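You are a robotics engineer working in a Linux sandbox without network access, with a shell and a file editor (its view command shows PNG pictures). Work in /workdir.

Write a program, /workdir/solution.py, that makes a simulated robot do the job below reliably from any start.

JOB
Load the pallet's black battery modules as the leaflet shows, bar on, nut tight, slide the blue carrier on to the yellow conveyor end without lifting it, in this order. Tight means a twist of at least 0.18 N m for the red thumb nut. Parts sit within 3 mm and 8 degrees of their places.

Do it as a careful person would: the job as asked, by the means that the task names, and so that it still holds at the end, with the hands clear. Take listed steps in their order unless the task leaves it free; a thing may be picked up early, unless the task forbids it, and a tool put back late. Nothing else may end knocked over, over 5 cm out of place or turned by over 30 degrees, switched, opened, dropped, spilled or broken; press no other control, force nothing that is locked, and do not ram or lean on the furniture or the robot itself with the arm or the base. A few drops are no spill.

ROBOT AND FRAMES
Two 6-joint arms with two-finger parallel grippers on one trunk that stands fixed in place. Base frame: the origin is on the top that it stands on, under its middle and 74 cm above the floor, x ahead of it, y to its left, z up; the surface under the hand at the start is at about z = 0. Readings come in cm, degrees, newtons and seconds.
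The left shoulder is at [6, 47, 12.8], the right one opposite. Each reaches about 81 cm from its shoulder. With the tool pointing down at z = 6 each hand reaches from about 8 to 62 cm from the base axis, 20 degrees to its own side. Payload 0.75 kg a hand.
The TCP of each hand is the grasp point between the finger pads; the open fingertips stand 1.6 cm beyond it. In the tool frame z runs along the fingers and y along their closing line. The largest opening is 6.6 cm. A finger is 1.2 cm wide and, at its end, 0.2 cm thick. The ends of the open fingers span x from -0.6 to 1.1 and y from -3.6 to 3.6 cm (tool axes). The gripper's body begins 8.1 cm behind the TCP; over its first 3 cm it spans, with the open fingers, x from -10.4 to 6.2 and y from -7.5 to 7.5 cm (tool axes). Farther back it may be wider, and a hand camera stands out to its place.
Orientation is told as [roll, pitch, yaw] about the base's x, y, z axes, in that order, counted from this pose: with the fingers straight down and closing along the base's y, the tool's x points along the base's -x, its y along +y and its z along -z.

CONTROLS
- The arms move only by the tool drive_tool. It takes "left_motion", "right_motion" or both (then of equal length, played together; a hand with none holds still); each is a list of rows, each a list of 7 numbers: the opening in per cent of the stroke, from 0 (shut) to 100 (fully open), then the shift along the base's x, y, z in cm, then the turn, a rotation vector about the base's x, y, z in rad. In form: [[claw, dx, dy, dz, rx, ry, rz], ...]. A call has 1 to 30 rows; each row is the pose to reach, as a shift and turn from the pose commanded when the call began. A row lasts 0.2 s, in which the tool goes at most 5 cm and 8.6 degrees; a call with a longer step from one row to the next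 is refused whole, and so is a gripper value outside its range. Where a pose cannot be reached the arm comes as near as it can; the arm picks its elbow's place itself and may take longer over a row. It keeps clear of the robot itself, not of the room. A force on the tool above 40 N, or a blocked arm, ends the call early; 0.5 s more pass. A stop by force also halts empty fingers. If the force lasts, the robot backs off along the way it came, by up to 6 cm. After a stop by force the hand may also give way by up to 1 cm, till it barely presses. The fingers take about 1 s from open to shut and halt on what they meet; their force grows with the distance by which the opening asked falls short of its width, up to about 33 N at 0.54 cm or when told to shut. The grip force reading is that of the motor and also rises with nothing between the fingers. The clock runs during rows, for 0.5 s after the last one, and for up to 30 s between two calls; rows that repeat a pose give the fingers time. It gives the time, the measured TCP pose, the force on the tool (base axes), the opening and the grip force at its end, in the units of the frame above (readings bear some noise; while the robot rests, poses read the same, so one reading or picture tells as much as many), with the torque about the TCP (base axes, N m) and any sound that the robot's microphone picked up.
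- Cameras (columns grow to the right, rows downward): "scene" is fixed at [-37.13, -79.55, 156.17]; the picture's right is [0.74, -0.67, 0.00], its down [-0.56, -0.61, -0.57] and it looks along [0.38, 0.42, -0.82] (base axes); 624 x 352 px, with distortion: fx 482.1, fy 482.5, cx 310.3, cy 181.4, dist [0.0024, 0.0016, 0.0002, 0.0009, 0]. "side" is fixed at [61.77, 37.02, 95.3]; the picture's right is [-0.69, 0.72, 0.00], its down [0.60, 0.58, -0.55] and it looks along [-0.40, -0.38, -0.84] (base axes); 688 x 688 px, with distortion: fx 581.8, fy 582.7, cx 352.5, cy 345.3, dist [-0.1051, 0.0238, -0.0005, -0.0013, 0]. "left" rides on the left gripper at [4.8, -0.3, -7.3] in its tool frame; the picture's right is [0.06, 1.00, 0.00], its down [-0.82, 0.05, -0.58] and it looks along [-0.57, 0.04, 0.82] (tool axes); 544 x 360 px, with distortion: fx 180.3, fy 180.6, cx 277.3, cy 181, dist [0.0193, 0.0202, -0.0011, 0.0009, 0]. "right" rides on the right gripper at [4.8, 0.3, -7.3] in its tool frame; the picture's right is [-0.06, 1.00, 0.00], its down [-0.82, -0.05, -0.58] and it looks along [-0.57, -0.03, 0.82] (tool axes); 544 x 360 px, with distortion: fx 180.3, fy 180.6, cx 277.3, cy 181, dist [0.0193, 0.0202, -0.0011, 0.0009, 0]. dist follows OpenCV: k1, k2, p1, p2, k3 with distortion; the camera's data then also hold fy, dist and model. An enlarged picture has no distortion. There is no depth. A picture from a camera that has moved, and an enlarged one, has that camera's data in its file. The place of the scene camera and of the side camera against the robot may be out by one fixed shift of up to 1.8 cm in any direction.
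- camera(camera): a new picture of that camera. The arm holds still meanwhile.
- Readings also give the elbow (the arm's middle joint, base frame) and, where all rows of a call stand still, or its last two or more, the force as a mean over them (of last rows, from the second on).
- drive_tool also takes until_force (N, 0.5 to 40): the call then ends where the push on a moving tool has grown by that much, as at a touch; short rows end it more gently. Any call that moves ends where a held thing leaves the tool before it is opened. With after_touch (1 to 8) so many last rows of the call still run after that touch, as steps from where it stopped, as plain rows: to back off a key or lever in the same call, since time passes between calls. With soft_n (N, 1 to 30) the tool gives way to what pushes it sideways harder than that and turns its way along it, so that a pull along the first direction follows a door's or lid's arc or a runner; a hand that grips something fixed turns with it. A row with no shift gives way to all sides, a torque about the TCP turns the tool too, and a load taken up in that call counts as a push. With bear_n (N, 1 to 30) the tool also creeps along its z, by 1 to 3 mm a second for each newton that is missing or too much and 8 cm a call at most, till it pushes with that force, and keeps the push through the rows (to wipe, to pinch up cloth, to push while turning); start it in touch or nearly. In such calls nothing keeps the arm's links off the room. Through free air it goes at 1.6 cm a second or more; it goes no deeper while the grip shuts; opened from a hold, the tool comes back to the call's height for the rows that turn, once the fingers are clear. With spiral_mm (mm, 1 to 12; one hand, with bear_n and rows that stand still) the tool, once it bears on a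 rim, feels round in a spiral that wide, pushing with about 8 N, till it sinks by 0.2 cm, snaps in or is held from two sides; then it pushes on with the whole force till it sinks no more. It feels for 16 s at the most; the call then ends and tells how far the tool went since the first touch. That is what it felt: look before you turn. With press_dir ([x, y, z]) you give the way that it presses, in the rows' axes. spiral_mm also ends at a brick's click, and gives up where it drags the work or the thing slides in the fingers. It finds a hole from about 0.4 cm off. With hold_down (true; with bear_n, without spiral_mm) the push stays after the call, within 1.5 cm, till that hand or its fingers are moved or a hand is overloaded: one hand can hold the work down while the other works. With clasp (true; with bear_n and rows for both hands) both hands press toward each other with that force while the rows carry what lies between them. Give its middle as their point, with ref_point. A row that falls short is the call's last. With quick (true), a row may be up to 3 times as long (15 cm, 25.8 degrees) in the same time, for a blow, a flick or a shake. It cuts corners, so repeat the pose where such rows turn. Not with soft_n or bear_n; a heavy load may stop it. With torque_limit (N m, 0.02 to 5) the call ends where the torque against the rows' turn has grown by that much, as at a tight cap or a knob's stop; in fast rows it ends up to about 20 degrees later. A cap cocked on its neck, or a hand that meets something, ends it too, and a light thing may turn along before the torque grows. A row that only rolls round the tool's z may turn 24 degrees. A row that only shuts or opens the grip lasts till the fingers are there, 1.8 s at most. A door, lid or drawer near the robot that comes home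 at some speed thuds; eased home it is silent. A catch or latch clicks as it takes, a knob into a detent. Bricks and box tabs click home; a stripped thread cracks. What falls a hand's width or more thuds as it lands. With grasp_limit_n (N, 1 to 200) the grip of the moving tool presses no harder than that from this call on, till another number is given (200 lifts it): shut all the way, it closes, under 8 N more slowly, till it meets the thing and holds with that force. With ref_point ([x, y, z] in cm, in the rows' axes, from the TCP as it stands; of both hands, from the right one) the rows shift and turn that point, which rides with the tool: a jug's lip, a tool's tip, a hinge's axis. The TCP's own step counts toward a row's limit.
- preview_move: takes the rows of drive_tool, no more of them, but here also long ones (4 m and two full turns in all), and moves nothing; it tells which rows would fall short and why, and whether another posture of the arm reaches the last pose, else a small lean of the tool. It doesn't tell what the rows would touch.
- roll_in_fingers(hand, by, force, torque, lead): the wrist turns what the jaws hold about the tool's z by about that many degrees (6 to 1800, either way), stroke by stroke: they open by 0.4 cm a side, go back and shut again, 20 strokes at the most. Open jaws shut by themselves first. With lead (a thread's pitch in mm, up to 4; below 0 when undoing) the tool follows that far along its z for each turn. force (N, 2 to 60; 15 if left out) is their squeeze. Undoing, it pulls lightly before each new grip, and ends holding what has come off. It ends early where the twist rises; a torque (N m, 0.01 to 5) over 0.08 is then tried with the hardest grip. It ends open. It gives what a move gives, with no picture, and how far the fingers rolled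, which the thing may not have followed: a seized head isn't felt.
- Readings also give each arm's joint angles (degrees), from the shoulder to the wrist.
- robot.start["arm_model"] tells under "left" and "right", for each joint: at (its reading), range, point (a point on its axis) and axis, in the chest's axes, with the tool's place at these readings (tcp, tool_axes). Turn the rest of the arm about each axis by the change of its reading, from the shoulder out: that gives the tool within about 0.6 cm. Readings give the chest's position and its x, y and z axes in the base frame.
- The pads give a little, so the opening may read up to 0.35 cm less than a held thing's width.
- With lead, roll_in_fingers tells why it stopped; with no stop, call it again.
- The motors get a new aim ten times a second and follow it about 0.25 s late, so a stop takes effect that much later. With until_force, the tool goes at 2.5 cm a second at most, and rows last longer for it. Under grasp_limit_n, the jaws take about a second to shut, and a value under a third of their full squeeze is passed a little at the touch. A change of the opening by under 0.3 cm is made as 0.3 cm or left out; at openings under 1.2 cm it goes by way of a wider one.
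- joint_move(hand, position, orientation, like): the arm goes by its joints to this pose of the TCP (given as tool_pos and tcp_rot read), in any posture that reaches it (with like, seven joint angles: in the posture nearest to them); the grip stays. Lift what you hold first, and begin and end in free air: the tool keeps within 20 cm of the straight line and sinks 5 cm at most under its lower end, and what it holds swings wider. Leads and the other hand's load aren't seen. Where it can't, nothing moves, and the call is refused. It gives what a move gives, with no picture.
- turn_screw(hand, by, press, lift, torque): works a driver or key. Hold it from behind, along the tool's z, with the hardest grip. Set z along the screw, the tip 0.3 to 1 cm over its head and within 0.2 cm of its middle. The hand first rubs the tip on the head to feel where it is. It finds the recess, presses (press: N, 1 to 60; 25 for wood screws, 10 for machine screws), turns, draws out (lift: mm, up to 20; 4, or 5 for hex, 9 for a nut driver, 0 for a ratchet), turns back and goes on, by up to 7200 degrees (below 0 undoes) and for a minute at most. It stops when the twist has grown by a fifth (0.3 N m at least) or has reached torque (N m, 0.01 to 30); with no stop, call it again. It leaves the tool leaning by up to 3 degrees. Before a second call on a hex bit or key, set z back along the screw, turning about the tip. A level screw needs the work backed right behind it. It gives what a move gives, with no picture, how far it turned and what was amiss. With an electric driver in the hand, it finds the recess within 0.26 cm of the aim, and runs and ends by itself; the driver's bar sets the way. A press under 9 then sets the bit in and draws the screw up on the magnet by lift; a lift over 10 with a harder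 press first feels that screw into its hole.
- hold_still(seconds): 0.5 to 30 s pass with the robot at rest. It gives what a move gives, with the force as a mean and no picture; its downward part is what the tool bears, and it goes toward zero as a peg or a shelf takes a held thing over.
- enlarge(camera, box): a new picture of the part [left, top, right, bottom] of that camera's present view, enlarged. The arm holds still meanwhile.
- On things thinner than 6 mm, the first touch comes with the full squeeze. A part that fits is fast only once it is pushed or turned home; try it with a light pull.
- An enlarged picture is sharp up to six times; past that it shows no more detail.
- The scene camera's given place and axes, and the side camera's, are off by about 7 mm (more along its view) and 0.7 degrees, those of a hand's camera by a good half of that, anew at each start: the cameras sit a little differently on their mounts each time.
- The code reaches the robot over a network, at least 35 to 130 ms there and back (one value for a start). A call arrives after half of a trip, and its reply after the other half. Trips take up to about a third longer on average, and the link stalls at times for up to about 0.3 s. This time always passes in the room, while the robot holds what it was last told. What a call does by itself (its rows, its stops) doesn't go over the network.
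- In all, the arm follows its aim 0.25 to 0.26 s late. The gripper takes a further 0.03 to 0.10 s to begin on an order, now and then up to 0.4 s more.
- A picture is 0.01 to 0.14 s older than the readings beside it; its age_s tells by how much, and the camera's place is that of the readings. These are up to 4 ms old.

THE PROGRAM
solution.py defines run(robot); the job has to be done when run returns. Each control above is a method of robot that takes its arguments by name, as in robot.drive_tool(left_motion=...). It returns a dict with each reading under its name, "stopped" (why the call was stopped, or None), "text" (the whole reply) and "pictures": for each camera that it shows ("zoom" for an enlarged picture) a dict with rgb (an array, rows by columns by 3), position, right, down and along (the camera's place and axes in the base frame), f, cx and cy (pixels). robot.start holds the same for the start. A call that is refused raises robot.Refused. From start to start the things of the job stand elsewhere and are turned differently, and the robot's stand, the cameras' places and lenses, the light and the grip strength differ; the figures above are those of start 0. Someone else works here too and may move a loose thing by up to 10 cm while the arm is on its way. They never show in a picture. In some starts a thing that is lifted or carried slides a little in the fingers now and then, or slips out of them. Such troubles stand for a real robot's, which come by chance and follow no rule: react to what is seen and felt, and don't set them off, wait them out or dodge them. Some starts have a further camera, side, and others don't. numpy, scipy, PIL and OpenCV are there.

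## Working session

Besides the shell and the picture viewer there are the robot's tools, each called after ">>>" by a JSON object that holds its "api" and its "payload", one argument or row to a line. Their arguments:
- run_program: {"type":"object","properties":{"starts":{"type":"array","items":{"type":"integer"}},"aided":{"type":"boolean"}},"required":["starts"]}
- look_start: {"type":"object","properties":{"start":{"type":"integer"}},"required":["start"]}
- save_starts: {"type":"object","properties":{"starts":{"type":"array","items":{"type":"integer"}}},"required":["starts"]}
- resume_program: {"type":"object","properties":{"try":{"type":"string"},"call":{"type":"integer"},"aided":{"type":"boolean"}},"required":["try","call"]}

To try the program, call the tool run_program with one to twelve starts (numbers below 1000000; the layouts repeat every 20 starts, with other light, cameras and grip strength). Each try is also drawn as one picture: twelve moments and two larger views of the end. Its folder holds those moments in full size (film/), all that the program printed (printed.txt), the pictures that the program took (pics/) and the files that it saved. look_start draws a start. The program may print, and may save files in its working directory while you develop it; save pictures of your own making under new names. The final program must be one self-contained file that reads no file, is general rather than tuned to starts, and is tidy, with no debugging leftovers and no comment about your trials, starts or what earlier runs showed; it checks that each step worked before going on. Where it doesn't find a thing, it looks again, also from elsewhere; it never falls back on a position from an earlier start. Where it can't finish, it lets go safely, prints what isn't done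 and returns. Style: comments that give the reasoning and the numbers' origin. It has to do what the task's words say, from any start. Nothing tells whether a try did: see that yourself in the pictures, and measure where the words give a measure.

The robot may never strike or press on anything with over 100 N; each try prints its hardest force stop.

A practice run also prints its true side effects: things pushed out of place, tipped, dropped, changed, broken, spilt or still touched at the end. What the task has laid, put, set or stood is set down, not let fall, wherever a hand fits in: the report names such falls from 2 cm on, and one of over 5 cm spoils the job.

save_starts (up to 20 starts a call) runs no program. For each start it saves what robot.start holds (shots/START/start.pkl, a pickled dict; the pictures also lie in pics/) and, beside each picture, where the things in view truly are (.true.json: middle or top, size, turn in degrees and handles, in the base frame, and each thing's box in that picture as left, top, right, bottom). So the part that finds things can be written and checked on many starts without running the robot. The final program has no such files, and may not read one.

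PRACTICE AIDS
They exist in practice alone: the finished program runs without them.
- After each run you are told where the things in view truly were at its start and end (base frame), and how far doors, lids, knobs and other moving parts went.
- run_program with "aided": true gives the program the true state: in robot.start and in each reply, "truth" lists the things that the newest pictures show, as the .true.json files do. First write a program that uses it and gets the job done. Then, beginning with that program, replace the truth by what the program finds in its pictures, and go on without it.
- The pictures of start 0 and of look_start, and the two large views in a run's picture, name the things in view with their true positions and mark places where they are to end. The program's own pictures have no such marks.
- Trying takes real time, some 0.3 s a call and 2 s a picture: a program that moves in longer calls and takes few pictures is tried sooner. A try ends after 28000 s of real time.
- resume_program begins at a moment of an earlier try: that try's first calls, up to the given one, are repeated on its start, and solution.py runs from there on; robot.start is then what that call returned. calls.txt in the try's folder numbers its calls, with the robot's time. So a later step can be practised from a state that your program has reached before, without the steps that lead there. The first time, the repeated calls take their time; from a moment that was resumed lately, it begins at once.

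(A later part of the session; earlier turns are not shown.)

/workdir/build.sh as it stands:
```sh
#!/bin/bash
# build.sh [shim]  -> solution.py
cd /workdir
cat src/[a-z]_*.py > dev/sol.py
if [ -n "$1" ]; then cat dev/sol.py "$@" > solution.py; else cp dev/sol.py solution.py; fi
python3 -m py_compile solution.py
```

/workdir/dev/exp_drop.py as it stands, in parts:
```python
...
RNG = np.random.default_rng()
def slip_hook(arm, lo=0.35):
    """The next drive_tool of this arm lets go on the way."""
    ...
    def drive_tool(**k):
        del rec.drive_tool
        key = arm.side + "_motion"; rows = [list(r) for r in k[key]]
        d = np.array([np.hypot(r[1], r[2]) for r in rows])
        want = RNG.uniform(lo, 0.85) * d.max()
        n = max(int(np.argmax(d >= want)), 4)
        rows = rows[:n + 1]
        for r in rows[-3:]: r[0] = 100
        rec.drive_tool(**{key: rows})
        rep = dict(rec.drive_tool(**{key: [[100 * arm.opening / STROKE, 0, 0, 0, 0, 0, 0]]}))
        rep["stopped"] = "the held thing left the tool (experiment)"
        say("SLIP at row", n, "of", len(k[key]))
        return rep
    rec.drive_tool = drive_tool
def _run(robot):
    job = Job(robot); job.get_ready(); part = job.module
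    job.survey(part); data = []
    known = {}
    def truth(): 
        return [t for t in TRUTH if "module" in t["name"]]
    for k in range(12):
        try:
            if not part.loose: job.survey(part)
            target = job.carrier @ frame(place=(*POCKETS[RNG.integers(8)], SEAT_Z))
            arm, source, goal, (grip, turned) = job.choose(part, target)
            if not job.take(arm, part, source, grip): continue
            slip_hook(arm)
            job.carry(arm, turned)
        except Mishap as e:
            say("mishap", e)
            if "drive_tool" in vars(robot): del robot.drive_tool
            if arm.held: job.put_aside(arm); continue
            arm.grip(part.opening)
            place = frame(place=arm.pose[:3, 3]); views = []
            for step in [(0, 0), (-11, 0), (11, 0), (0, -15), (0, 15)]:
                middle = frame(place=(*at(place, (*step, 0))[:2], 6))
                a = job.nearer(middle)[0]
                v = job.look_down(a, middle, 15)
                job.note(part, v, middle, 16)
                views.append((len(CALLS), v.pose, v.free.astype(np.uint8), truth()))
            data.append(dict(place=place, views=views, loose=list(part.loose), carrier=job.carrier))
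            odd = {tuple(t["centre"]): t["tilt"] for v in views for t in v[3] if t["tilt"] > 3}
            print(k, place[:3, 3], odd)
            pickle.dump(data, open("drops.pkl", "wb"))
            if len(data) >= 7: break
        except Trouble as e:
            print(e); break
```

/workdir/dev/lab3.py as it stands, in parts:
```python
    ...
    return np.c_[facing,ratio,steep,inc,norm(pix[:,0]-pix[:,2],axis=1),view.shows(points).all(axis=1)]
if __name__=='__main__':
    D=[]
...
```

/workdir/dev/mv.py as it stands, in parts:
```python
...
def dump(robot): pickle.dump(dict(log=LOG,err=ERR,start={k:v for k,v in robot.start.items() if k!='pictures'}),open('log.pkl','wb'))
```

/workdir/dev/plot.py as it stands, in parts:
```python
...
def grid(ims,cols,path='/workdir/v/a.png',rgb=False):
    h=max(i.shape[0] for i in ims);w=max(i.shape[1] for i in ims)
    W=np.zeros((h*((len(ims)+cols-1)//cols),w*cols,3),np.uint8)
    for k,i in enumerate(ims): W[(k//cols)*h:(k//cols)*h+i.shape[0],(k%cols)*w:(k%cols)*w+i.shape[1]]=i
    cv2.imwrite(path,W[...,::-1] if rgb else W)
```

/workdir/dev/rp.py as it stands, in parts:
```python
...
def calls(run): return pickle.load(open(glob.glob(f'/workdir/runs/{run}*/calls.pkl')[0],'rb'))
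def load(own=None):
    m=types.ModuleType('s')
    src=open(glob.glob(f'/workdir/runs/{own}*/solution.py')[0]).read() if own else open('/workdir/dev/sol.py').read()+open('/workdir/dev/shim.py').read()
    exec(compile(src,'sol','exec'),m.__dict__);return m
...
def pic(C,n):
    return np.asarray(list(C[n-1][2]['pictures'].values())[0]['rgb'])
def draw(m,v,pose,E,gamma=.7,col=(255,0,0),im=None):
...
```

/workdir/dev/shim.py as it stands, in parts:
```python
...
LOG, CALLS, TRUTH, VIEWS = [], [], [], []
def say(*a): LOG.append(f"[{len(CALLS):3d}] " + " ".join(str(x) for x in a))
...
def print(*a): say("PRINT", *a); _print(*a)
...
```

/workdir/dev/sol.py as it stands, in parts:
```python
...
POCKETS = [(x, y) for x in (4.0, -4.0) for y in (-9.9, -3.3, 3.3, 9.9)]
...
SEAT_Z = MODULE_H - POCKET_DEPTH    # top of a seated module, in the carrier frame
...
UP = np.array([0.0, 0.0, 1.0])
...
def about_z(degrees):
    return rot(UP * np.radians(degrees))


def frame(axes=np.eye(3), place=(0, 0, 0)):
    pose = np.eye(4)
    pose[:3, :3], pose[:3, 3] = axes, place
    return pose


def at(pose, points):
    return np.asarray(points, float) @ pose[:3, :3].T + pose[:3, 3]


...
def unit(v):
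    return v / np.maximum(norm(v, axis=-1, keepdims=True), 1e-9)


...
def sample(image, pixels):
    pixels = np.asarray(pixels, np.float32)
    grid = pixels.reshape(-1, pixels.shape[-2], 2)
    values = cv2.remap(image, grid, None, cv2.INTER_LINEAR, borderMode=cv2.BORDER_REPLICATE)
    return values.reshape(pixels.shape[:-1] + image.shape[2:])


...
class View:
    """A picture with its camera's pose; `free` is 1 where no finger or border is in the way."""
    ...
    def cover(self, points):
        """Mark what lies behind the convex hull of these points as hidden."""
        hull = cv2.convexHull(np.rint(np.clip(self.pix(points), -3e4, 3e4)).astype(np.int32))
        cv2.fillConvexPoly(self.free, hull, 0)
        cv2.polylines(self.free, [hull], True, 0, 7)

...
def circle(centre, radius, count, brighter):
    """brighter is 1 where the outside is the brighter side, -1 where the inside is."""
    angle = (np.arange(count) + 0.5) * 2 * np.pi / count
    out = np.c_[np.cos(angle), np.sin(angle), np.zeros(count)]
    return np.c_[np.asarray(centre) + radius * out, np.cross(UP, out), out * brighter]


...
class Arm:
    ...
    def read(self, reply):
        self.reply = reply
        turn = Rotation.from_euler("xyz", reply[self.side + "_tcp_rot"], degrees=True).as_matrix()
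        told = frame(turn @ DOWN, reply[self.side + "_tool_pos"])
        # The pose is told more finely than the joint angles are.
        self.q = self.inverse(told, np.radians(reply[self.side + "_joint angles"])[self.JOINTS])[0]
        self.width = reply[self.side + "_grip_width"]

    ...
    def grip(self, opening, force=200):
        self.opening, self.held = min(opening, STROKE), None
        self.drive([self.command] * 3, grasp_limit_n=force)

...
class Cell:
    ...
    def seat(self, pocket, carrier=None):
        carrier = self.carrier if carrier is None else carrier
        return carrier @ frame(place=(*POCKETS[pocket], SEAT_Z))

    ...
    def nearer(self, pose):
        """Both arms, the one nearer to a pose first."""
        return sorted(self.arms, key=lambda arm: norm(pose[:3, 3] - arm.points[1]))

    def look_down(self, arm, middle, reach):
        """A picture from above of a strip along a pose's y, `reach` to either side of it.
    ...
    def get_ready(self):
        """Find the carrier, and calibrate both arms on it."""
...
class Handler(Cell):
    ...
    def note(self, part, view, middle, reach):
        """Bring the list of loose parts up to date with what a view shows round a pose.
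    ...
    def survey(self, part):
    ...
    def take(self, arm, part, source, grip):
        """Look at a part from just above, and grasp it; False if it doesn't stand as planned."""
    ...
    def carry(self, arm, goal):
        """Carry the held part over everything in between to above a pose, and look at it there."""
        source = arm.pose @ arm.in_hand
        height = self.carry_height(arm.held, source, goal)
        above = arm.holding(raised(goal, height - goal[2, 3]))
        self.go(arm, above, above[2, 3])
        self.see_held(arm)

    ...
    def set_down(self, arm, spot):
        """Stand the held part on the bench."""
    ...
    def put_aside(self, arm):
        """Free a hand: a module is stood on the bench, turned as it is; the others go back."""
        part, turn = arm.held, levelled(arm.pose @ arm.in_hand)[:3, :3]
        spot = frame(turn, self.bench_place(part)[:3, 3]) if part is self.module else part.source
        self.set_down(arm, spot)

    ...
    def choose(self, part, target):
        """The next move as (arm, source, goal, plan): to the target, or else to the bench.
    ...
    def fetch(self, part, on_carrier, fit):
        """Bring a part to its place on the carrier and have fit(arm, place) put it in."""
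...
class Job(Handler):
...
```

View /workdir/v/a.png

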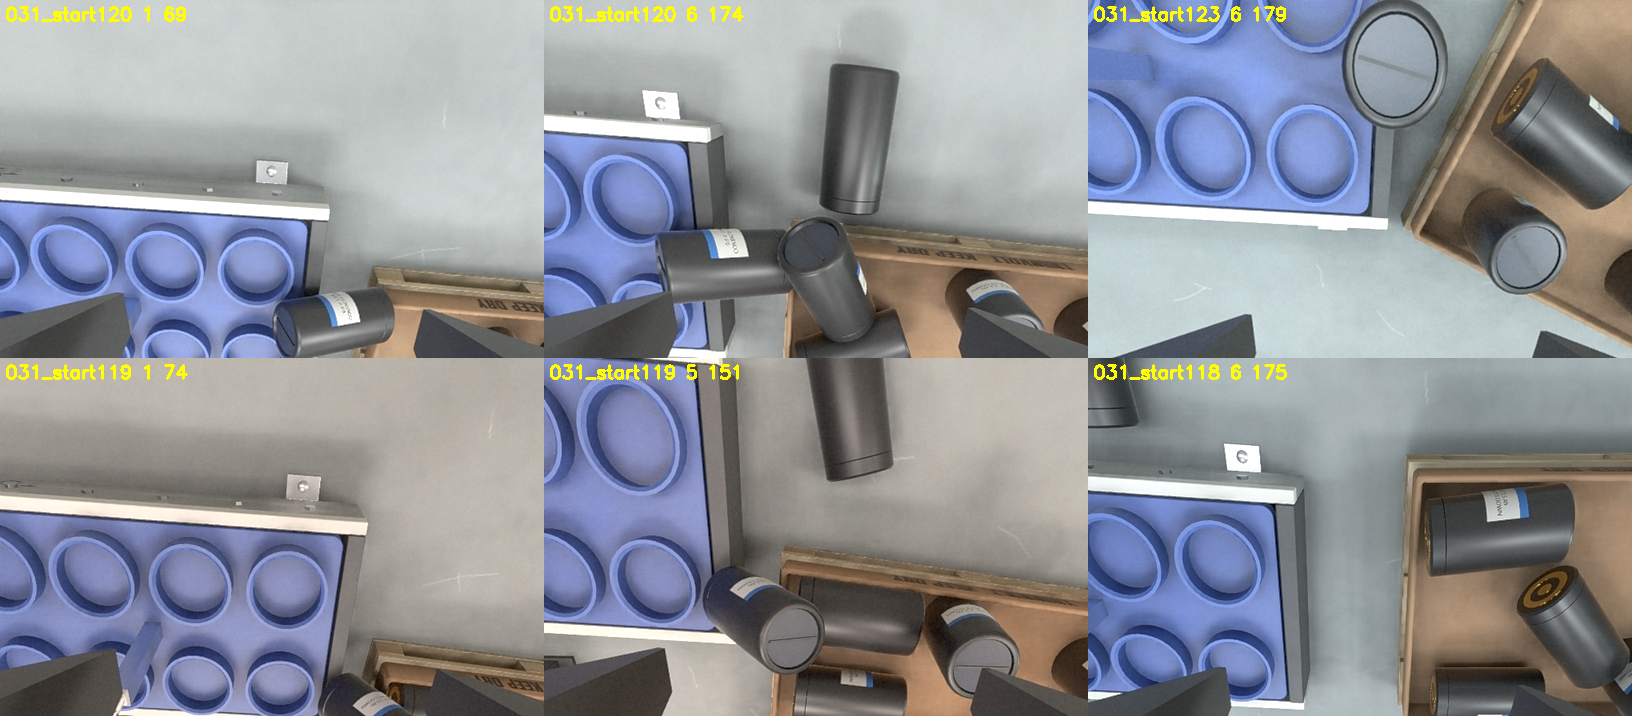

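```bash
cd /workdir/dev; cat > stray.py <<'E'
from rp import *
import time
m=load()
globals().update({k:v for k,v in vars(m).items() if not k.startswith('_') and k not in('print','grid','calls','load','run')})
def states():
    for f in sorted(glob.glob('/workdir/runs/03*/drops.pkl')):
        r=f.split('/')[-2];start,C=calls(r);D=pickle.load(open(f,'rb'))
        for k,d in enumerate(D):
            views=[];truth={}
            for n,pose,free,th in d['views']:
                v=View(list(C[n-1][2]['pictures'].values())[0],pose);v.free=free.astype(np.float32);views.append(v)
                for t in th:
                    if all(norm(np.array(t['centre'])-c)>1.5 for c in truth): truth[tuple(t['centre'])]=t['tilt']
            yield f'{r[4:]}/{k}',views,d,truth

R,HALF=2.26,4.2
ALONG=np.r_[np.tile(np.linspace(-.8,.8,5),2),np.repeat([-1,1],5)][:,None]
ROUND=np.radians(np.r_[np.repeat([-90,90],5),np.tile(np.linspace(-60,60,5),2)])[:,None]
def contrast(views,middles,axes,blur):
    total,count=0,0
    for view in views:
        sight=view.pose[:3,3]-middles
        ahead=(sight*axes).sum(1,keepdims=True)
        toward=unit(sight-ahead*axes)[:,None]
        a=axes[:,None]
        out=np.cos(ROUND)*toward*np.sign(HALF-ALONG*ahead[:,None])+np.sin(ROUND)*np.cross(toward,a)
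        pix=[view.pix(middles[:,None]+ALONG*(HALF+s)*a+(R+s)*out) for s in(-blur,blur)]
        inside,outside=(sample(view.value,p) for p in pix)
        free=sample(view.free,pix[0])*sample(view.free,pix[1])
        step=np.clip((outside-inside)/0.6,-1,1)*np.clip((view.level-0.25-inside)/0.4,0,1)
        total=total+(step*free).sum(1);count=count+free.sum(1)
    return total/(count+15)
def refine(views,middle,axis,rng=np.random.default_rng(0)):
    for blur in(0.7,0.6,0.5,0.4,0.3,0.25,0.2,0.15,.15):
        M=middle+rng.normal(0,blur,(300,3))*(.7,.7,1.4);A=unit(axis+rng.normal(0,blur/4,(300,3)))
        best=np.argsort(-contrast(views,M,A,blur))[:10]
        middle,axis=M[best].mean(0),unit(A[best].mean(0))
    return contrast(views,middle[None],axis[None],0.25)[0],middle,axis
def prep(views,known):
    for v in views:
        v.value=np.log(cv2.GaussianBlur(v.rgb.max(axis=2),(0,0),1)+10);v.level=np.percentile(v.value,70)
        for top in known: v.cover(at(top,np.vstack([circle(UP*z,2.3,12,1)[:,:3] for z in(0,-8.6)])))
def locate(views,place):
    G=np.mgrid[-22:23,-24:25,2.3:13].reshape(3,-1).T+(*place[:2,3],0)
    dark,seen=0,0
    for v in views:
        p=v.pix(G[:,None]);free=sample(v.free,p)[:,0]
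        dark=dark+free*np.clip((v.level-0.25-sample(cv2.erode(v.value,np.ones((9,9))),p)[:,0])/.4,0,1);seen=seen+free
    G=G[(dark>0.6*seen)&(seen>1.5)]
    if not len(G): return [],0
    dirs=np.array([about_z(yaw)@(0,np.cos(p),np.sin(p)) for p in np.radians([0,22,45,67,90]) for yaw in np.arange(0,180 if p==0 else 360,20/np.cos(p))])
    S=np.array([contrast(views,G,np.tile(a,(len(G),1)),0.7) for a in dirs])
    best,which=S.max(0),S.argmax(0)
    out=[];tried=[]
    for i in np.argsort(-best):
        if best[i]<0.25 or len(tried)>=8: break
        if all(norm(G[i]-t)>3 for t in tried):
            tried.append(G[i]);out.append((best[i],*refine(views,G[i],dirs[which[i]])))
    res=[]
    for o in sorted(out,key=lambda o:-o[1]):
        if all(norm(o[2]-r[2])>4 for r in res): res.append(o)
    return res,len(G)
if __name__=='__main__':
    for name,views,d,truth in states():
        t0=time.time();prep(views,d['loose']);res,n=locate(views,d['place'])
        unknown={c:t for c,t in truth.items() if all(norm(at(l,-UP*4.3)-c)>1 for l in d['loose']) and norm(np.array(c[:2])-d['place'][:2,3])<20}
        print(name,n,f'{time.time()-t0:.1f}s',unknown)
        for coarse,s,c,a in res:
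            if s<0.2: continue
            t=min(truth,key=lambda t:norm(c-t))
            print(f'     {coarse:.2f} {s:.2f}',c.round(1),f'tilt {np.degrees(np.arccos(abs(a[2]))):.0f}','| err',(c-t).round(1),truth[t],'FALSE'*int(norm(c-t)>2))
E
export OMP_NUM_THREADS=1 OPENBLAS_NUM_THREADS=1; time python3 stray.py
```

```text
start118/0 1371 3.1s {}
     0.30 0.29 [26.   9.3  3.4] tilt 77 | err [-0.5 -1.6 -4.9] 0 FALSE
     0.30 0.27 [22.9 11.4 11.9] tilt 63 | err [-3.6  0.5  3.6] 0 FALSE
     0.34 0.23 [22.6 12.1  6.5] tilt 66 | err [-3.9  1.2 -1.8] 0 FALSE
     0.38 0.21 [24.  19.   4.7] tilt 71 | err [-2.6  0.4 -3.6] 0 FALSE
     0.30 0.20 [21.3 14.9  9.2] tilt 65 | err [-5.3 -3.7  0.9] 0 FALSE
start118/1 2223 3.4s {(32.0, 14.0, 6.3): 90}
     0.42 0.49 [31.  13.6  8.1] tilt 81 | err [-1.  -0.4  1.8] 90 FALSE
     0.43 0.46 [31.7 12.5  2.5] tilt 26 | err [-0.3 -1.5 -3.8] 90 FALSE
     0.39 0.37 [33.8 10.2  8. ] tilt 52 | err [ 1.8 -3.8  1.7] 90 FALSE
     0.39 0.36 [32.5 17.8  3.6] tilt 25 | err [ 0.5  3.8 -2.7] 90 FALSE
start118/2 3023 4.2s {(32.0, 14.0, 6.3): 90, (26.4, 12.8, 6.3): 90}
     0.57 0.50 [27.5  9.9  6.5] tilt 79 | err [ 1.1 -2.9  0.2] 90 FALSE
     0.57 0.42 [ 47.9 -21.3   3.6] tilt 33 | err [ 15.9 -35.3  -2.7] 90 FALSE
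     0.61 0.42 [29.  13.2  9.3] tilt 62 | err [2.6 0.4 3. ] 90 FALSE
     0.56 0.41 [32.1 13.7  6. ] tilt 73 | err [ 0.1 -0.3 -0.3] 90 
start118/3 1956 2.8s {(16.5, 8.6, 2.3): 90, (26.4, 12.8, 6.3): 90}
     0.62 0.62 [16.7  8.4  1.8] tilt 86 | err [ 0.2 -0.2 -0.5] 90 
     0.60 0.55 [25.1 12.1  6.2] tilt 69 | err [-1.3 -0.7 -0.1] 90 
     0.52 0.45 [29.6 11.1  2.1] tilt 89 | err [ 3.2 -1.7 -4.2] 90 FALSE
     0.48 0.40 [25.2  8.6 10.3] tilt 16 | err [-1.2 -4.2  4. ] 90 FALSE
start118/4 2771 4.1s {(31.9, 14.0, 6.3): 90, (16.5, 8.6, 2.3): 90, (26.4, 12.8, 6.3): 90}
     0.62 0.56 [16.5  8.4  2.6] tilt 83 | err [-0.  -0.2  0.3] 90 
     0.57 0.49 [27.2 10.   7.1] tilt 76 | err [ 0.8 -2.8  0.8] 90 FALSE
     0.48 0.39 [31.6 12.4  7.9] tilt 47 | err [-0.3 -1.6  1.6] 90 FALSE
start118/5 2814 3.9s {(12.8, 10.1, 2.3): 90, (35.5, 14.5, 6.3): 90, (17.4, -12.9, 2.3): 90, (25.6, 12.6, 6.3): 90}
     0.63 0.63 [24.9 12.2  7.4] tilt 69 | err [-0.7 -0.4  1.1] 90 
     0.58 0.46 [35.4 14.6  5.6] tilt 87 | err [-0.1  0.1 -0.7] 90 
     0.58 0.41 [12.4  9.6  2.7] tilt 79 | err [-0.4 -0.5  0.4] 90 
     0.48 0.37 [25.  10.2  2.5] tilt 79 | err [-0.6 -2.4 -3.8] 90 FALSE
start118/6 3284 5.3s {(12.8, 10.1, 2.3): 90, (37.9, 14.8, 6.3): 90, (31.8, 20.2, 6.3): 90, (17.4, -12.9, 2.3): 90, (25.5, 12.6, 6.3): 90}
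     0.54 0.55 [31.5 19.8  6.7] tilt 87 | err [-0.3 -0.4  0.4] 90 
     0.56 0.51 [25.4 12.5  6.3] tilt 88 | err [-0.1 -0.1  0. ] 90 
     0.60 0.48 [37.9 14.8  6.7] tilt 83 | err [-0.   0.   0.4] 90 
     0.56 0.47 [35.3 12.5 10.3] tilt 80 | err [-2.6 -2.3  4. ] 90 FALSE
     0.59 0.39 [38.7 16.9  2.9] tilt 25 | err [ 0.8  2.1 -3.4] 90 FALSE
start119/0 3540 4.5s {(38.2, 17.9, 6.3): 90}
     0.62 0.65 [39.1 18.   6.5] tilt 67 | err [0.9 0.1 0.2] 90 
     0.59 0.40 [46.8 -7.6  2. ] tilt 41 | err [ -1.8 -24.2  -6.3] 0 FALSE
     0.50 0.34 [36.8 15.4 10. ] tilt 47 | err [-1.4 -2.5  3.7] 90 FALSE
     0.46 0.20 [44.  -6.5  6. ] tilt 42 | err [ -4.6 -23.1  -2.3] 0 FALSE
start119/1 2729 4.2s {(37.5, 12.1, 9.2): 34, (38.0, 18.6, 6.3): 90}
     0.52 0.49 [39.  18.8  6.7] tilt 59 | err [1.  0.2 0.4] 90 
     0.53 0.47 [39.1 12.7  5.7] tilt 72 | err [ 1.6  0.6 -3.5] 34 FALSE
     0.58 0.45 [36.3 11.7 11.3] tilt 79 | err [-1.2 -0.4  2.1] 34 FALSE
start119/2 2091 2.9s {(37.5, 12.1, 9.2): 34, (38.0, 18.6, 6.3): 90}
     0.55 0.58 [38.8 19.   6.6] tilt 77 | err [0.8 0.4 0.3] 90 
     0.46 0.38 [37.  13.9 13. ] tilt 22 | err [-0.5  1.8  3.8] 34 FALSE
     0.49 0.33 [35.4 10.4  8.7] tilt 26 | err [-2.1 -1.7 -0.5] 34 FALSE
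     0.44 0.28 [38.3 11.1  4.4] tilt 84 | err [ 0.8 -1.  -4.8] 34 FALSE
start119/3 2930 4.2s {(37.5, 12.1, 9.2): 34, (25.4, 17.1, 2.3): 90, (38.0, 18.6, 6.3): 90}
     0.73 0.76 [26.3 17.   2.6] tilt 90 | err [ 0.9 -0.1  0.3] 90 
     0.48 0.54 [38.7 18.4  7.2] tilt 79 | err [ 0.7 -0.2  0.9] 90 
     0.49 0.38 [37.  12.7 10.2] tilt 77 | err [-0.5  0.6  1. ] 34 
     0.56 0.37 [40.7 10.4  1.7] tilt 29 | err [ 3.2 -1.7 -7.5] 34 FALSE
start119/4 3986 6.1s {(44.6, 18.5, 6.3): 90, (37.5, 12.1, 9.2): 34, (38.0, 18.6, 6.3): 90}
     0.50 0.42 [35.  10.   8.6] tilt 61 | err [-2.5 -2.1 -0.6] 34 FALSE
     0.58 0.40 [ 48.1 -10.4   1.6] tilt 83 | err [ 10.6 -22.5  -7.6] 34 FALSE
     0.52 0.40 [39.2 10.5  4.5] tilt 30 | err [ 1.7 -1.6 -4.7] 34 FALSE
     0.51 0.37 [44.7 18.1  7.7] tilt 64 | err [ 0.1 -0.4  1.4] 90 
start119/5 3454 5.0s {(44.6, 18.6, 6.3): 90, (37.5, 12.1, 9.2): 34, (25.4, 17.1, 2.3): 90, (38.0, 18.6, 6.3): 90}
     0.69 0.72 [26.3 17.   2.9] tilt 84 | err [ 0.9 -0.1  0.6] 90 
     0.63 0.49 [36.7 11.2 10.1] tilt 29 | err [-0.8 -0.9  0.9] 34 
     0.56 0.46 [45.8 18.7  6. ] tilt 81 | err [ 1.2  0.1 -0.3] 90 
     0.51 0.42 [42.2 18.   8.2] tilt 67 | err [-2.4 -0.6  1.9] 90 FALSE
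     0.49 0.36 [38.5 10.3  6.4] tilt 26 | err [ 1.  -1.8 -2.8] 34 FALSE
start119/6 2979 5.0s {(44.6, 18.6, 6.3): 90, (37.5, 12.1, 9.2): 34, (25.4, 17.1, 2.3): 90, (38.0, 18.6, 6.3): 90}
     0.60 0.57 [38.7 19.5  7.3] tilt 88 | err [0.7 0.9 1. ] 90 
     0.55 0.55 [45.4 18.6  6.6] tilt 88 | err [ 0.8 -0.   0.3] 90 
     0.51 0.40 [41.7 18.6 10.4] tilt 35 | err [-2.9  0.   4.1] 90 FALSE
     0.54 0.40 [37.  10.9  9.8] tilt 22 | err [-0.5 -1.2  0.6] 34 
     0.54 0.39 [40.9 15.9  7.5] tilt 67 | err [ 2.9 -2.7  1.2] 90 FALSE
     0.53 0.38 [38.7 12.7  6.2] tilt 72 | err [ 1.2  0.6 -3. ] 34 FALSE
start120/0 2162 3.4s {}
     0.30 0.37 [29.6 15.8  2. ] tilt 70 | err [-0.7  2.5 -6.3] 0 FALSE
     0.32 0.37 [28.5 14.9  7.3] tilt 54 | err [-1.8  1.6 -1. ] 0 FALSE
     0.31 0.31 [24.4  5.4  6.4] tilt 81 | err [-5.9 -7.9 -1.9] 0 FALSE
     0.32 0.23 [28.7  7.5  7.1] tilt 87 | err [-1.6 -5.8 -1.2] 0 FALSE
start120/1 2412 3.8s {(27.0, 5.8, 7.6): 65}
     0.55 0.58 [27.6  5.8  7. ] tilt 68 | err [ 0.6 -0.  -0.6] 65 
     0.56 0.27 [25.   2.8 11. ] tilt 31 | err [-2.  -3.   3.4] 65 FALSE
start120/2 1688 2.6s {(27.0, 5.8, 7.6): 65}
     0.60 0.61 [27.1  5.6  7.6] tilt 81 | err [ 0.1 -0.2 -0. ] 65 
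     0.39 0.30 [29.7  3.1 10. ] tilt 70 | err [ 2.7 -2.7  2.4] 65 FALSE
start120/3 3664 4.7s {(36.5, 16.6, 6.3): 90, (27.0, 5.8, 7.6): 65}
     0.59 0.60 [27.1  5.7  7.7] tilt 64 | err [ 0.1 -0.1  0.1] 65 
     0.50 0.40 [24.   3.9 12. ] tilt 64 | err [-3.  -1.9  4.4] 65 FALSE
     0.61 0.38 [35.4 15.9  5.3] tilt 88 | err [-1.1 -0.7 -1. ] 90 
     0.53 0.33 [39.6 15.2  2.4] tilt 42 | err [ 3.1 -1.4 -3.9] 90 FALSE
     0.55 0.27 [39.  15.7  7.1] tilt 52 | err [ 2.5 -0.9  0.8] 90 FALSE
start120/4 2598 3.6s {(19.5, 14.4, 2.3): 90, (27.0, 5.8, 7.6): 65}
     0.58 0.63 [19.8 14.3  2.5] tilt 87 | err [ 0.3 -0.1  0.2] 90 
     0.47 0.48 [27.1  5.8  8. ] tilt 57 | err [0.1 0.  0.4] 65 
     0.48 0.35 [29.1  2.9  3.2] tilt 46 | err [ 2.1 -2.9 -4.4] 65 FALSE
start120/5 3269 4.4s {(27.8, 13.1, 8.1): 60, (33.9, 15.4, 6.3): 90, (19.5, 14.4, 2.3): 90, (27.0, 5.8, 7.6): 64}
     0.67 0.59 [34.2 15.2  6.2] tilt 88 | err [ 0.3 -0.2 -0.1] 90 
     0.47 0.49 [27.   5.8  7.9] tilt 81 | err [ 0.  -0.   0.3] 64 
     0.54 0.38 [26.8  4.1 11.6] tilt 20 | err [-0.2 -1.7  4. ] 64 FALSE
start120/6 3442 4.4s {(27.8, 13.1, 8.1): 60, (33.9, 15.4, 6.3): 90, (19.5, 14.4, 2.3): 90, (27.0, 5.8, 7.6): 64}
     0.53 0.59 [19.7 14.3  2.5] tilt 89 | err [ 0.2 -0.1  0.2] 90 
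     0.60 0.53 [34.4 15.1  5.7] tilt 78 | err [ 0.5 -0.3 -0.6] 90 
     0.47 0.32 [28.5  3.7  8.2] tilt 55 | err [ 1.5 -2.1  0.6] 64 FALSE
start123/0 2332 3.4s {}
     0.45 0.34 [31.4 15.5  5.8] tilt 38 | err [-1.6 -6.7 -2.5] 0 FALSE
     0.37 0.31 [28.1 15.6  9.2] tilt 67 | err [-4.9 -6.6  0.9] 0 FALSE
     0.41 0.29 [32.2 19.1  3.9] tilt 80 | err [-0.8 -3.1 -4.4] 0 FALSE
start123/1 2258 3.0s {}
     0.46 0.35 [31.  15.5  6. ] tilt 43 | err [-1.1 -5.7 -2.3] 0 FALSE
     0.37 0.31 [30.8 15.6  1.6] tilt 43 | err [-1.3 -5.6 -6.7] 0 FALSE
     0.37 0.24 [26.7 15.5  6.5] tilt 84 | err [-5.4 -5.7 -1.8] 0 FALSE
start123/2 2557 3.3s {(26.9, 14.0, 9.9): 0}
     0.48 0.46 [28.6 14.3 10. ] tilt 48 | err [1.7 0.3 0.1] 0 
     0.46 0.38 [26.7 14.2  4.9] tilt 21 | err [-0.2  0.2 -5. ] 0 FALSE
     0.40 0.25 [24.7 15.5 10.8] tilt 59 | err [-2.2  1.5  0.9] 0 FALSE
start123/3 1965 2.8s {(26.9, 14.0, 9.9): 0}
     0.52 0.36 [28.8 16.1  8.4] tilt 60 | err [ 1.9  2.1 -1.5] 0 FALSE
     0.42 0.35 [27.6 16.1  4.3] tilt 49 | err [ 0.7  2.1 -5.6] 0 FALSE
     0.37 0.27 [23.5 16.1 10.6] tilt 81 | err [-3.4  2.1  0.7] 0 FALSE
start123/4 2100 3.3s {(26.9, 14.0, 9.9): 0}
     0.38 0.41 [26.5 14.3 13.7] tilt 9 | err [-0.4  0.3  3.8] 0 FALSE
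     0.47 0.37 [29.  15.   6.4] tilt 71 | err [ 2.1  1.  -3.5] 0 FALSE
     0.42 0.29 [24.8 14.5  8.6] tilt 52 | err [-2.1  0.5 -1.3] 0 FALSE
start123/5 2462 3.4s {(26.9, 14.0, 9.9): 0, (29.7, 25.5, 6.3): 90}
     0.41 0.52 [29.  25.4  6.3] tilt 83 | err [-0.7 -0.1  0. ] 90 
     0.50 0.37 [28.9 14.6  7. ] tilt 51 | err [ 2.   0.6 -2.9] 0 FALSE
     0.43 0.26 [26.2 15.9 14.1] tilt 33 | err [-0.7  1.9  4.2] 0 FALSE
start123/6 2308 3.8s {(26.9, 14.0, 9.9): 0, (29.7, 25.5, 6.3): 90}
     0.52 0.54 [29.1 25.5  5.9] tilt 84 | err [-0.6 -0.  -0.4] 90 
     0.46 0.35 [34.2 19.6  5.1] tilt 15 | err [-1.1 -2.9 -3.2] 0 FALSE
     0.42 0.27 [26.3 13.6  4.4] tilt 15 | err [-0.6 -0.4 -5.5] 0 FALSE
real	1m51.383s
user	1m39.656s
sys	0m0.466s
```

```bash
cd /workdir/dev; python3 - <<'E'
from stray import *
ims=[]
for name,views,d,truth in states():
    if name in('start118/2','start119/4','start123/3'):
        for v in views[:1]+views[2:3]:
            val=v.rgb.max(axis=2);chroma=val-v.rgb.min(axis=2)
            f=cv2.GaussianBlur(val+1.5*chroma,(0,0),1)
            lev=np.percentile(f[v.free>0],60)
            print(name,lev,np.percentile(val,[5,30,50,70,90]))
            ims+=[v.rgb.astype(np.uint8),cv2.applyColorMap(np.clip(f/lev*255,0,255).astype(np.uint8),cv2.COLORMAP_TURBO)[...,::-1].copy()]
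grid(ims,4,rgb=True)
E
```

```text
start118/2 174.56384 [ 31.  92. 123. 148. 172.]
start118/2 184.94707 [ 52. 129. 153. 161. 178.]
start119/4 187.93385 [ 29.  82. 115. 149. 172.]
start119/4 194.25667 [ 33.  97. 149. 169. 203.]
start123/3 230.05846 [ 44. 117. 150. 180. 202.]
start123/3 242.45523 [ 71. 176. 195. 208. 223.]
```

View /workdir/v/a.png

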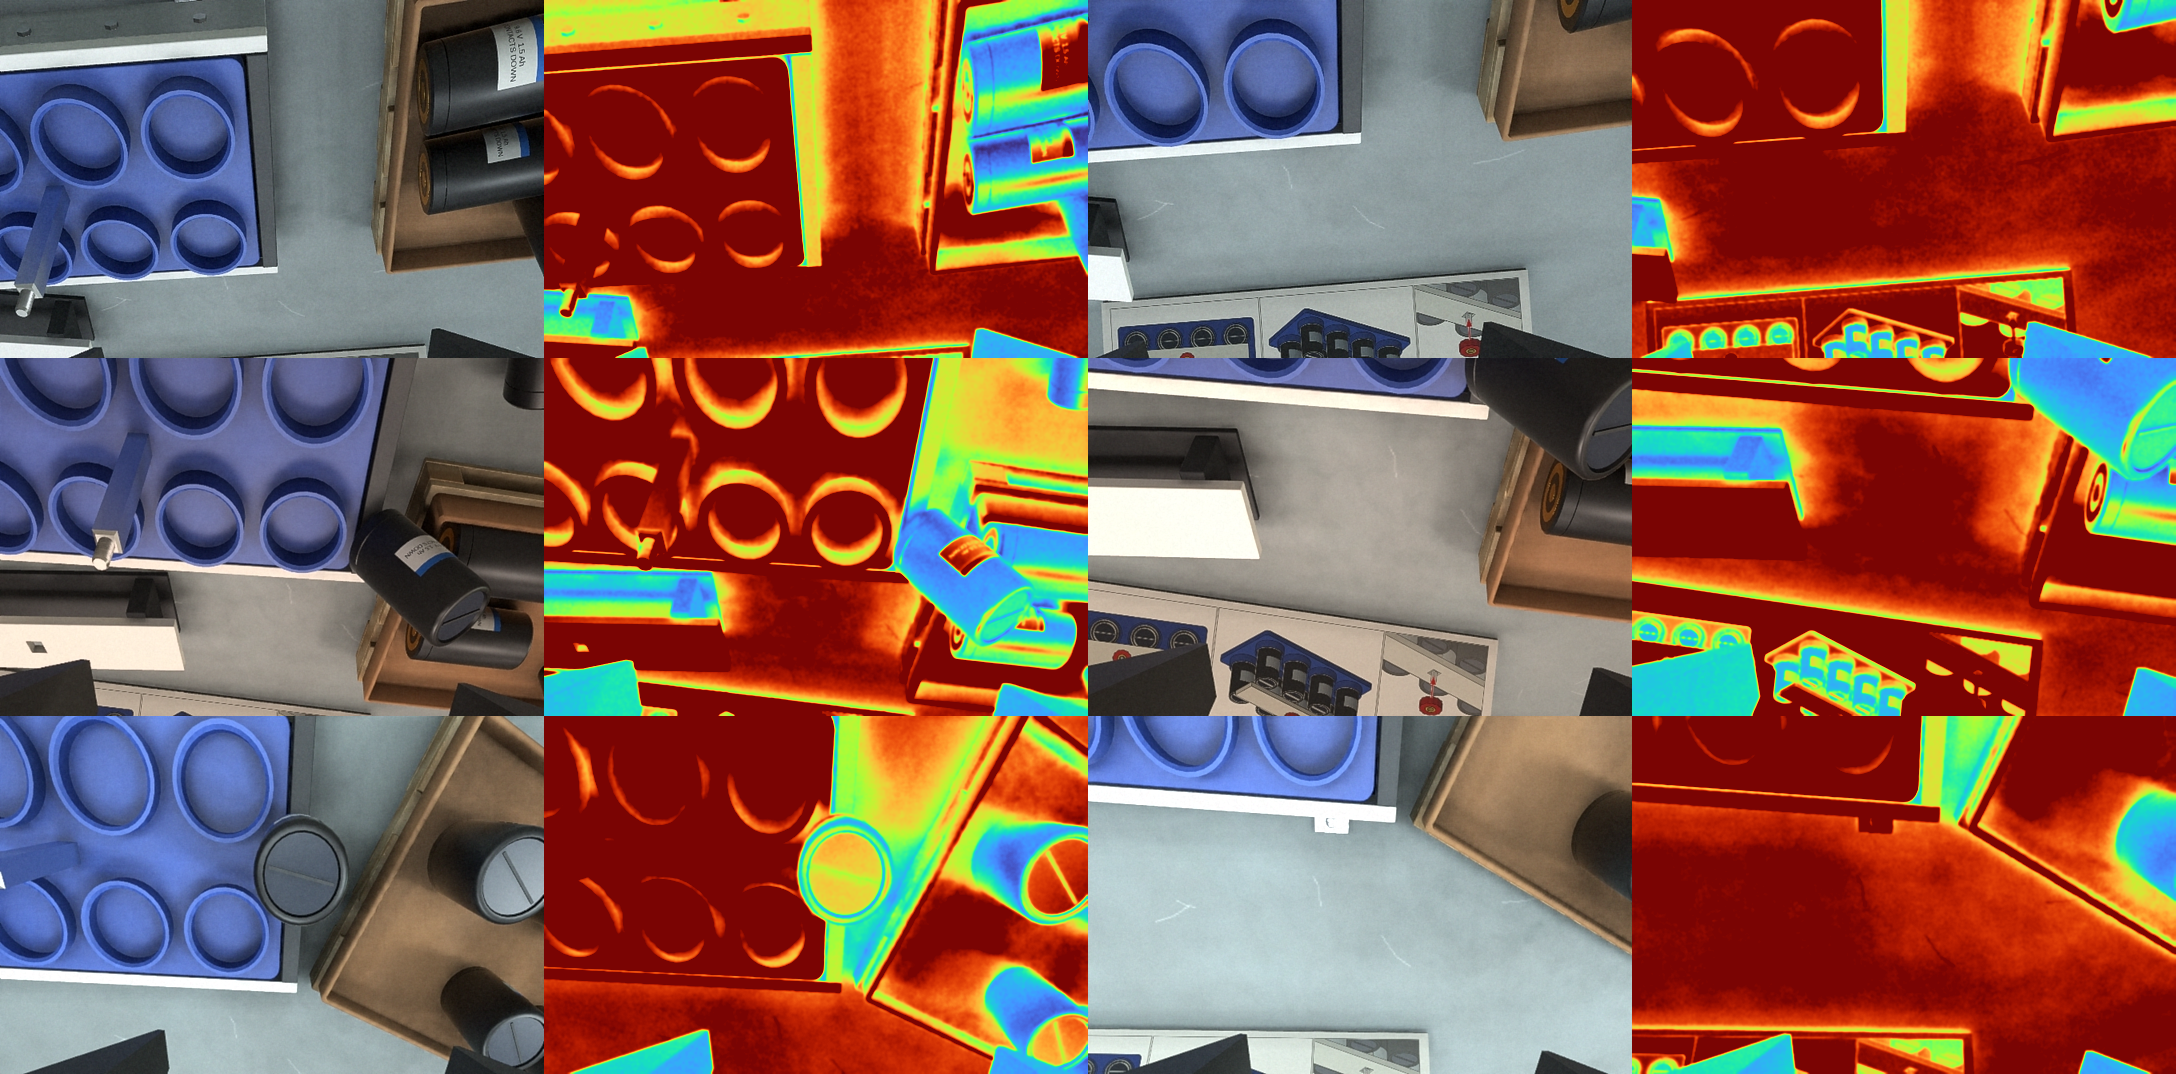

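```bash
cd /workdir; python3 - <<'E'
s=open('dev/exp_drop.py').read()
s=s[:s.index('def _run(robot)')].replace('RNG.uniform(lo, 0.85)','RNG.uniform(lo, 1.0)').replace('lo=0.35','lo=0.5')
s+='''def _run(robot):
    job = Job(robot); job.get_ready(); part = job.module
    job.survey(part); data = []; done = []
    def truth(): return [t for t in TRUTH if "module" in t["name"]]
    for pocket in range(RNG.integers(0, 3)):
        job.fetch(part, (*POCKETS[pocket], SEAT_Z), partial(job.insert_module, pocket))
    for k in range(16):
        try:
            if not part.loose: job.survey(part)
            target = job.carrier @ frame(place=(*POCKETS[RNG.integers(2, 8)], SEAT_Z))
            arm, source, goal, (grip, turned) = job.choose(part, target)
            if not job.take(arm, part, source, grip): continue
            if goal is not target and RNG.random() < 0.6:
                job.set_down(arm, turned); continue
            slip_hook(arm)
            job.carry(arm, turned)
        except Mishap as e:
            say("mishap", e)
            if "drive_tool" in vars(robot): del robot.drive_tool
            if arm.held: job.put_aside(arm); continue
            arm.grip(part.opening)
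            place = frame(place=arm.pose[:3, 3]); views = []
            for step in [(0, 0), (-11, 0), (11, 0), (0, -15), (0, 15)]:
                middle = frame(place=(*at(place, (*step, 0))[:2], part.tops[0]))
                v = job.look_down(job.nearer(middle)[0], middle, 15)
                job.note(part, v, middle, 16)
                views.append((len(CALLS), v.pose, v.free.astype(np.uint8), truth()))
            odd = {tuple(t["centre"]): t["tilt"] for v in views for t in v[3]
                   if t["tilt"] > 3 or min(abs(t["centre"][2] - z) for z in (4.3, 8.3, 9.7)) > 0.15}
            close = []
            for c in odd:
                if any(norm(np.array(c) - d) < 1 for d in done): continue
                done.append(c); four = []
                guess = np.array([*(c[:2] + RNG.normal(0, 1.5, 2)), 7])
                for turn in (0, 180, 90, 270):
                    middle = frame(about_z(turn), guess) @ frame(place=(0, 12, 0))
                    v = job.look_down(job.nearer(frame(place=guess))[0], middle, 20)
                    four.append((len(CALLS), v.pose, v.free.astype(np.uint8), truth()))
                close.append((c, guess, four))
            data.append(dict(place=place, views=views, loose=list(part.loose) + [job.seat(p) for p in job.loaded], carrier=job.carrier, close=close))
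            print(k, arm.side, place[:3, 3], {c: odd[c] for c, _, _ in close})
            pickle.dump(data, open("drops.pkl", "wb"))
            if len(data) >= 6: break
        except Trouble as e:
            print(e); break
'''
open('dev/exp_drop.py','w').write(s)
E
./build.sh dev/shim.py dev/exp_drop.py
```

```text
(no output)
```

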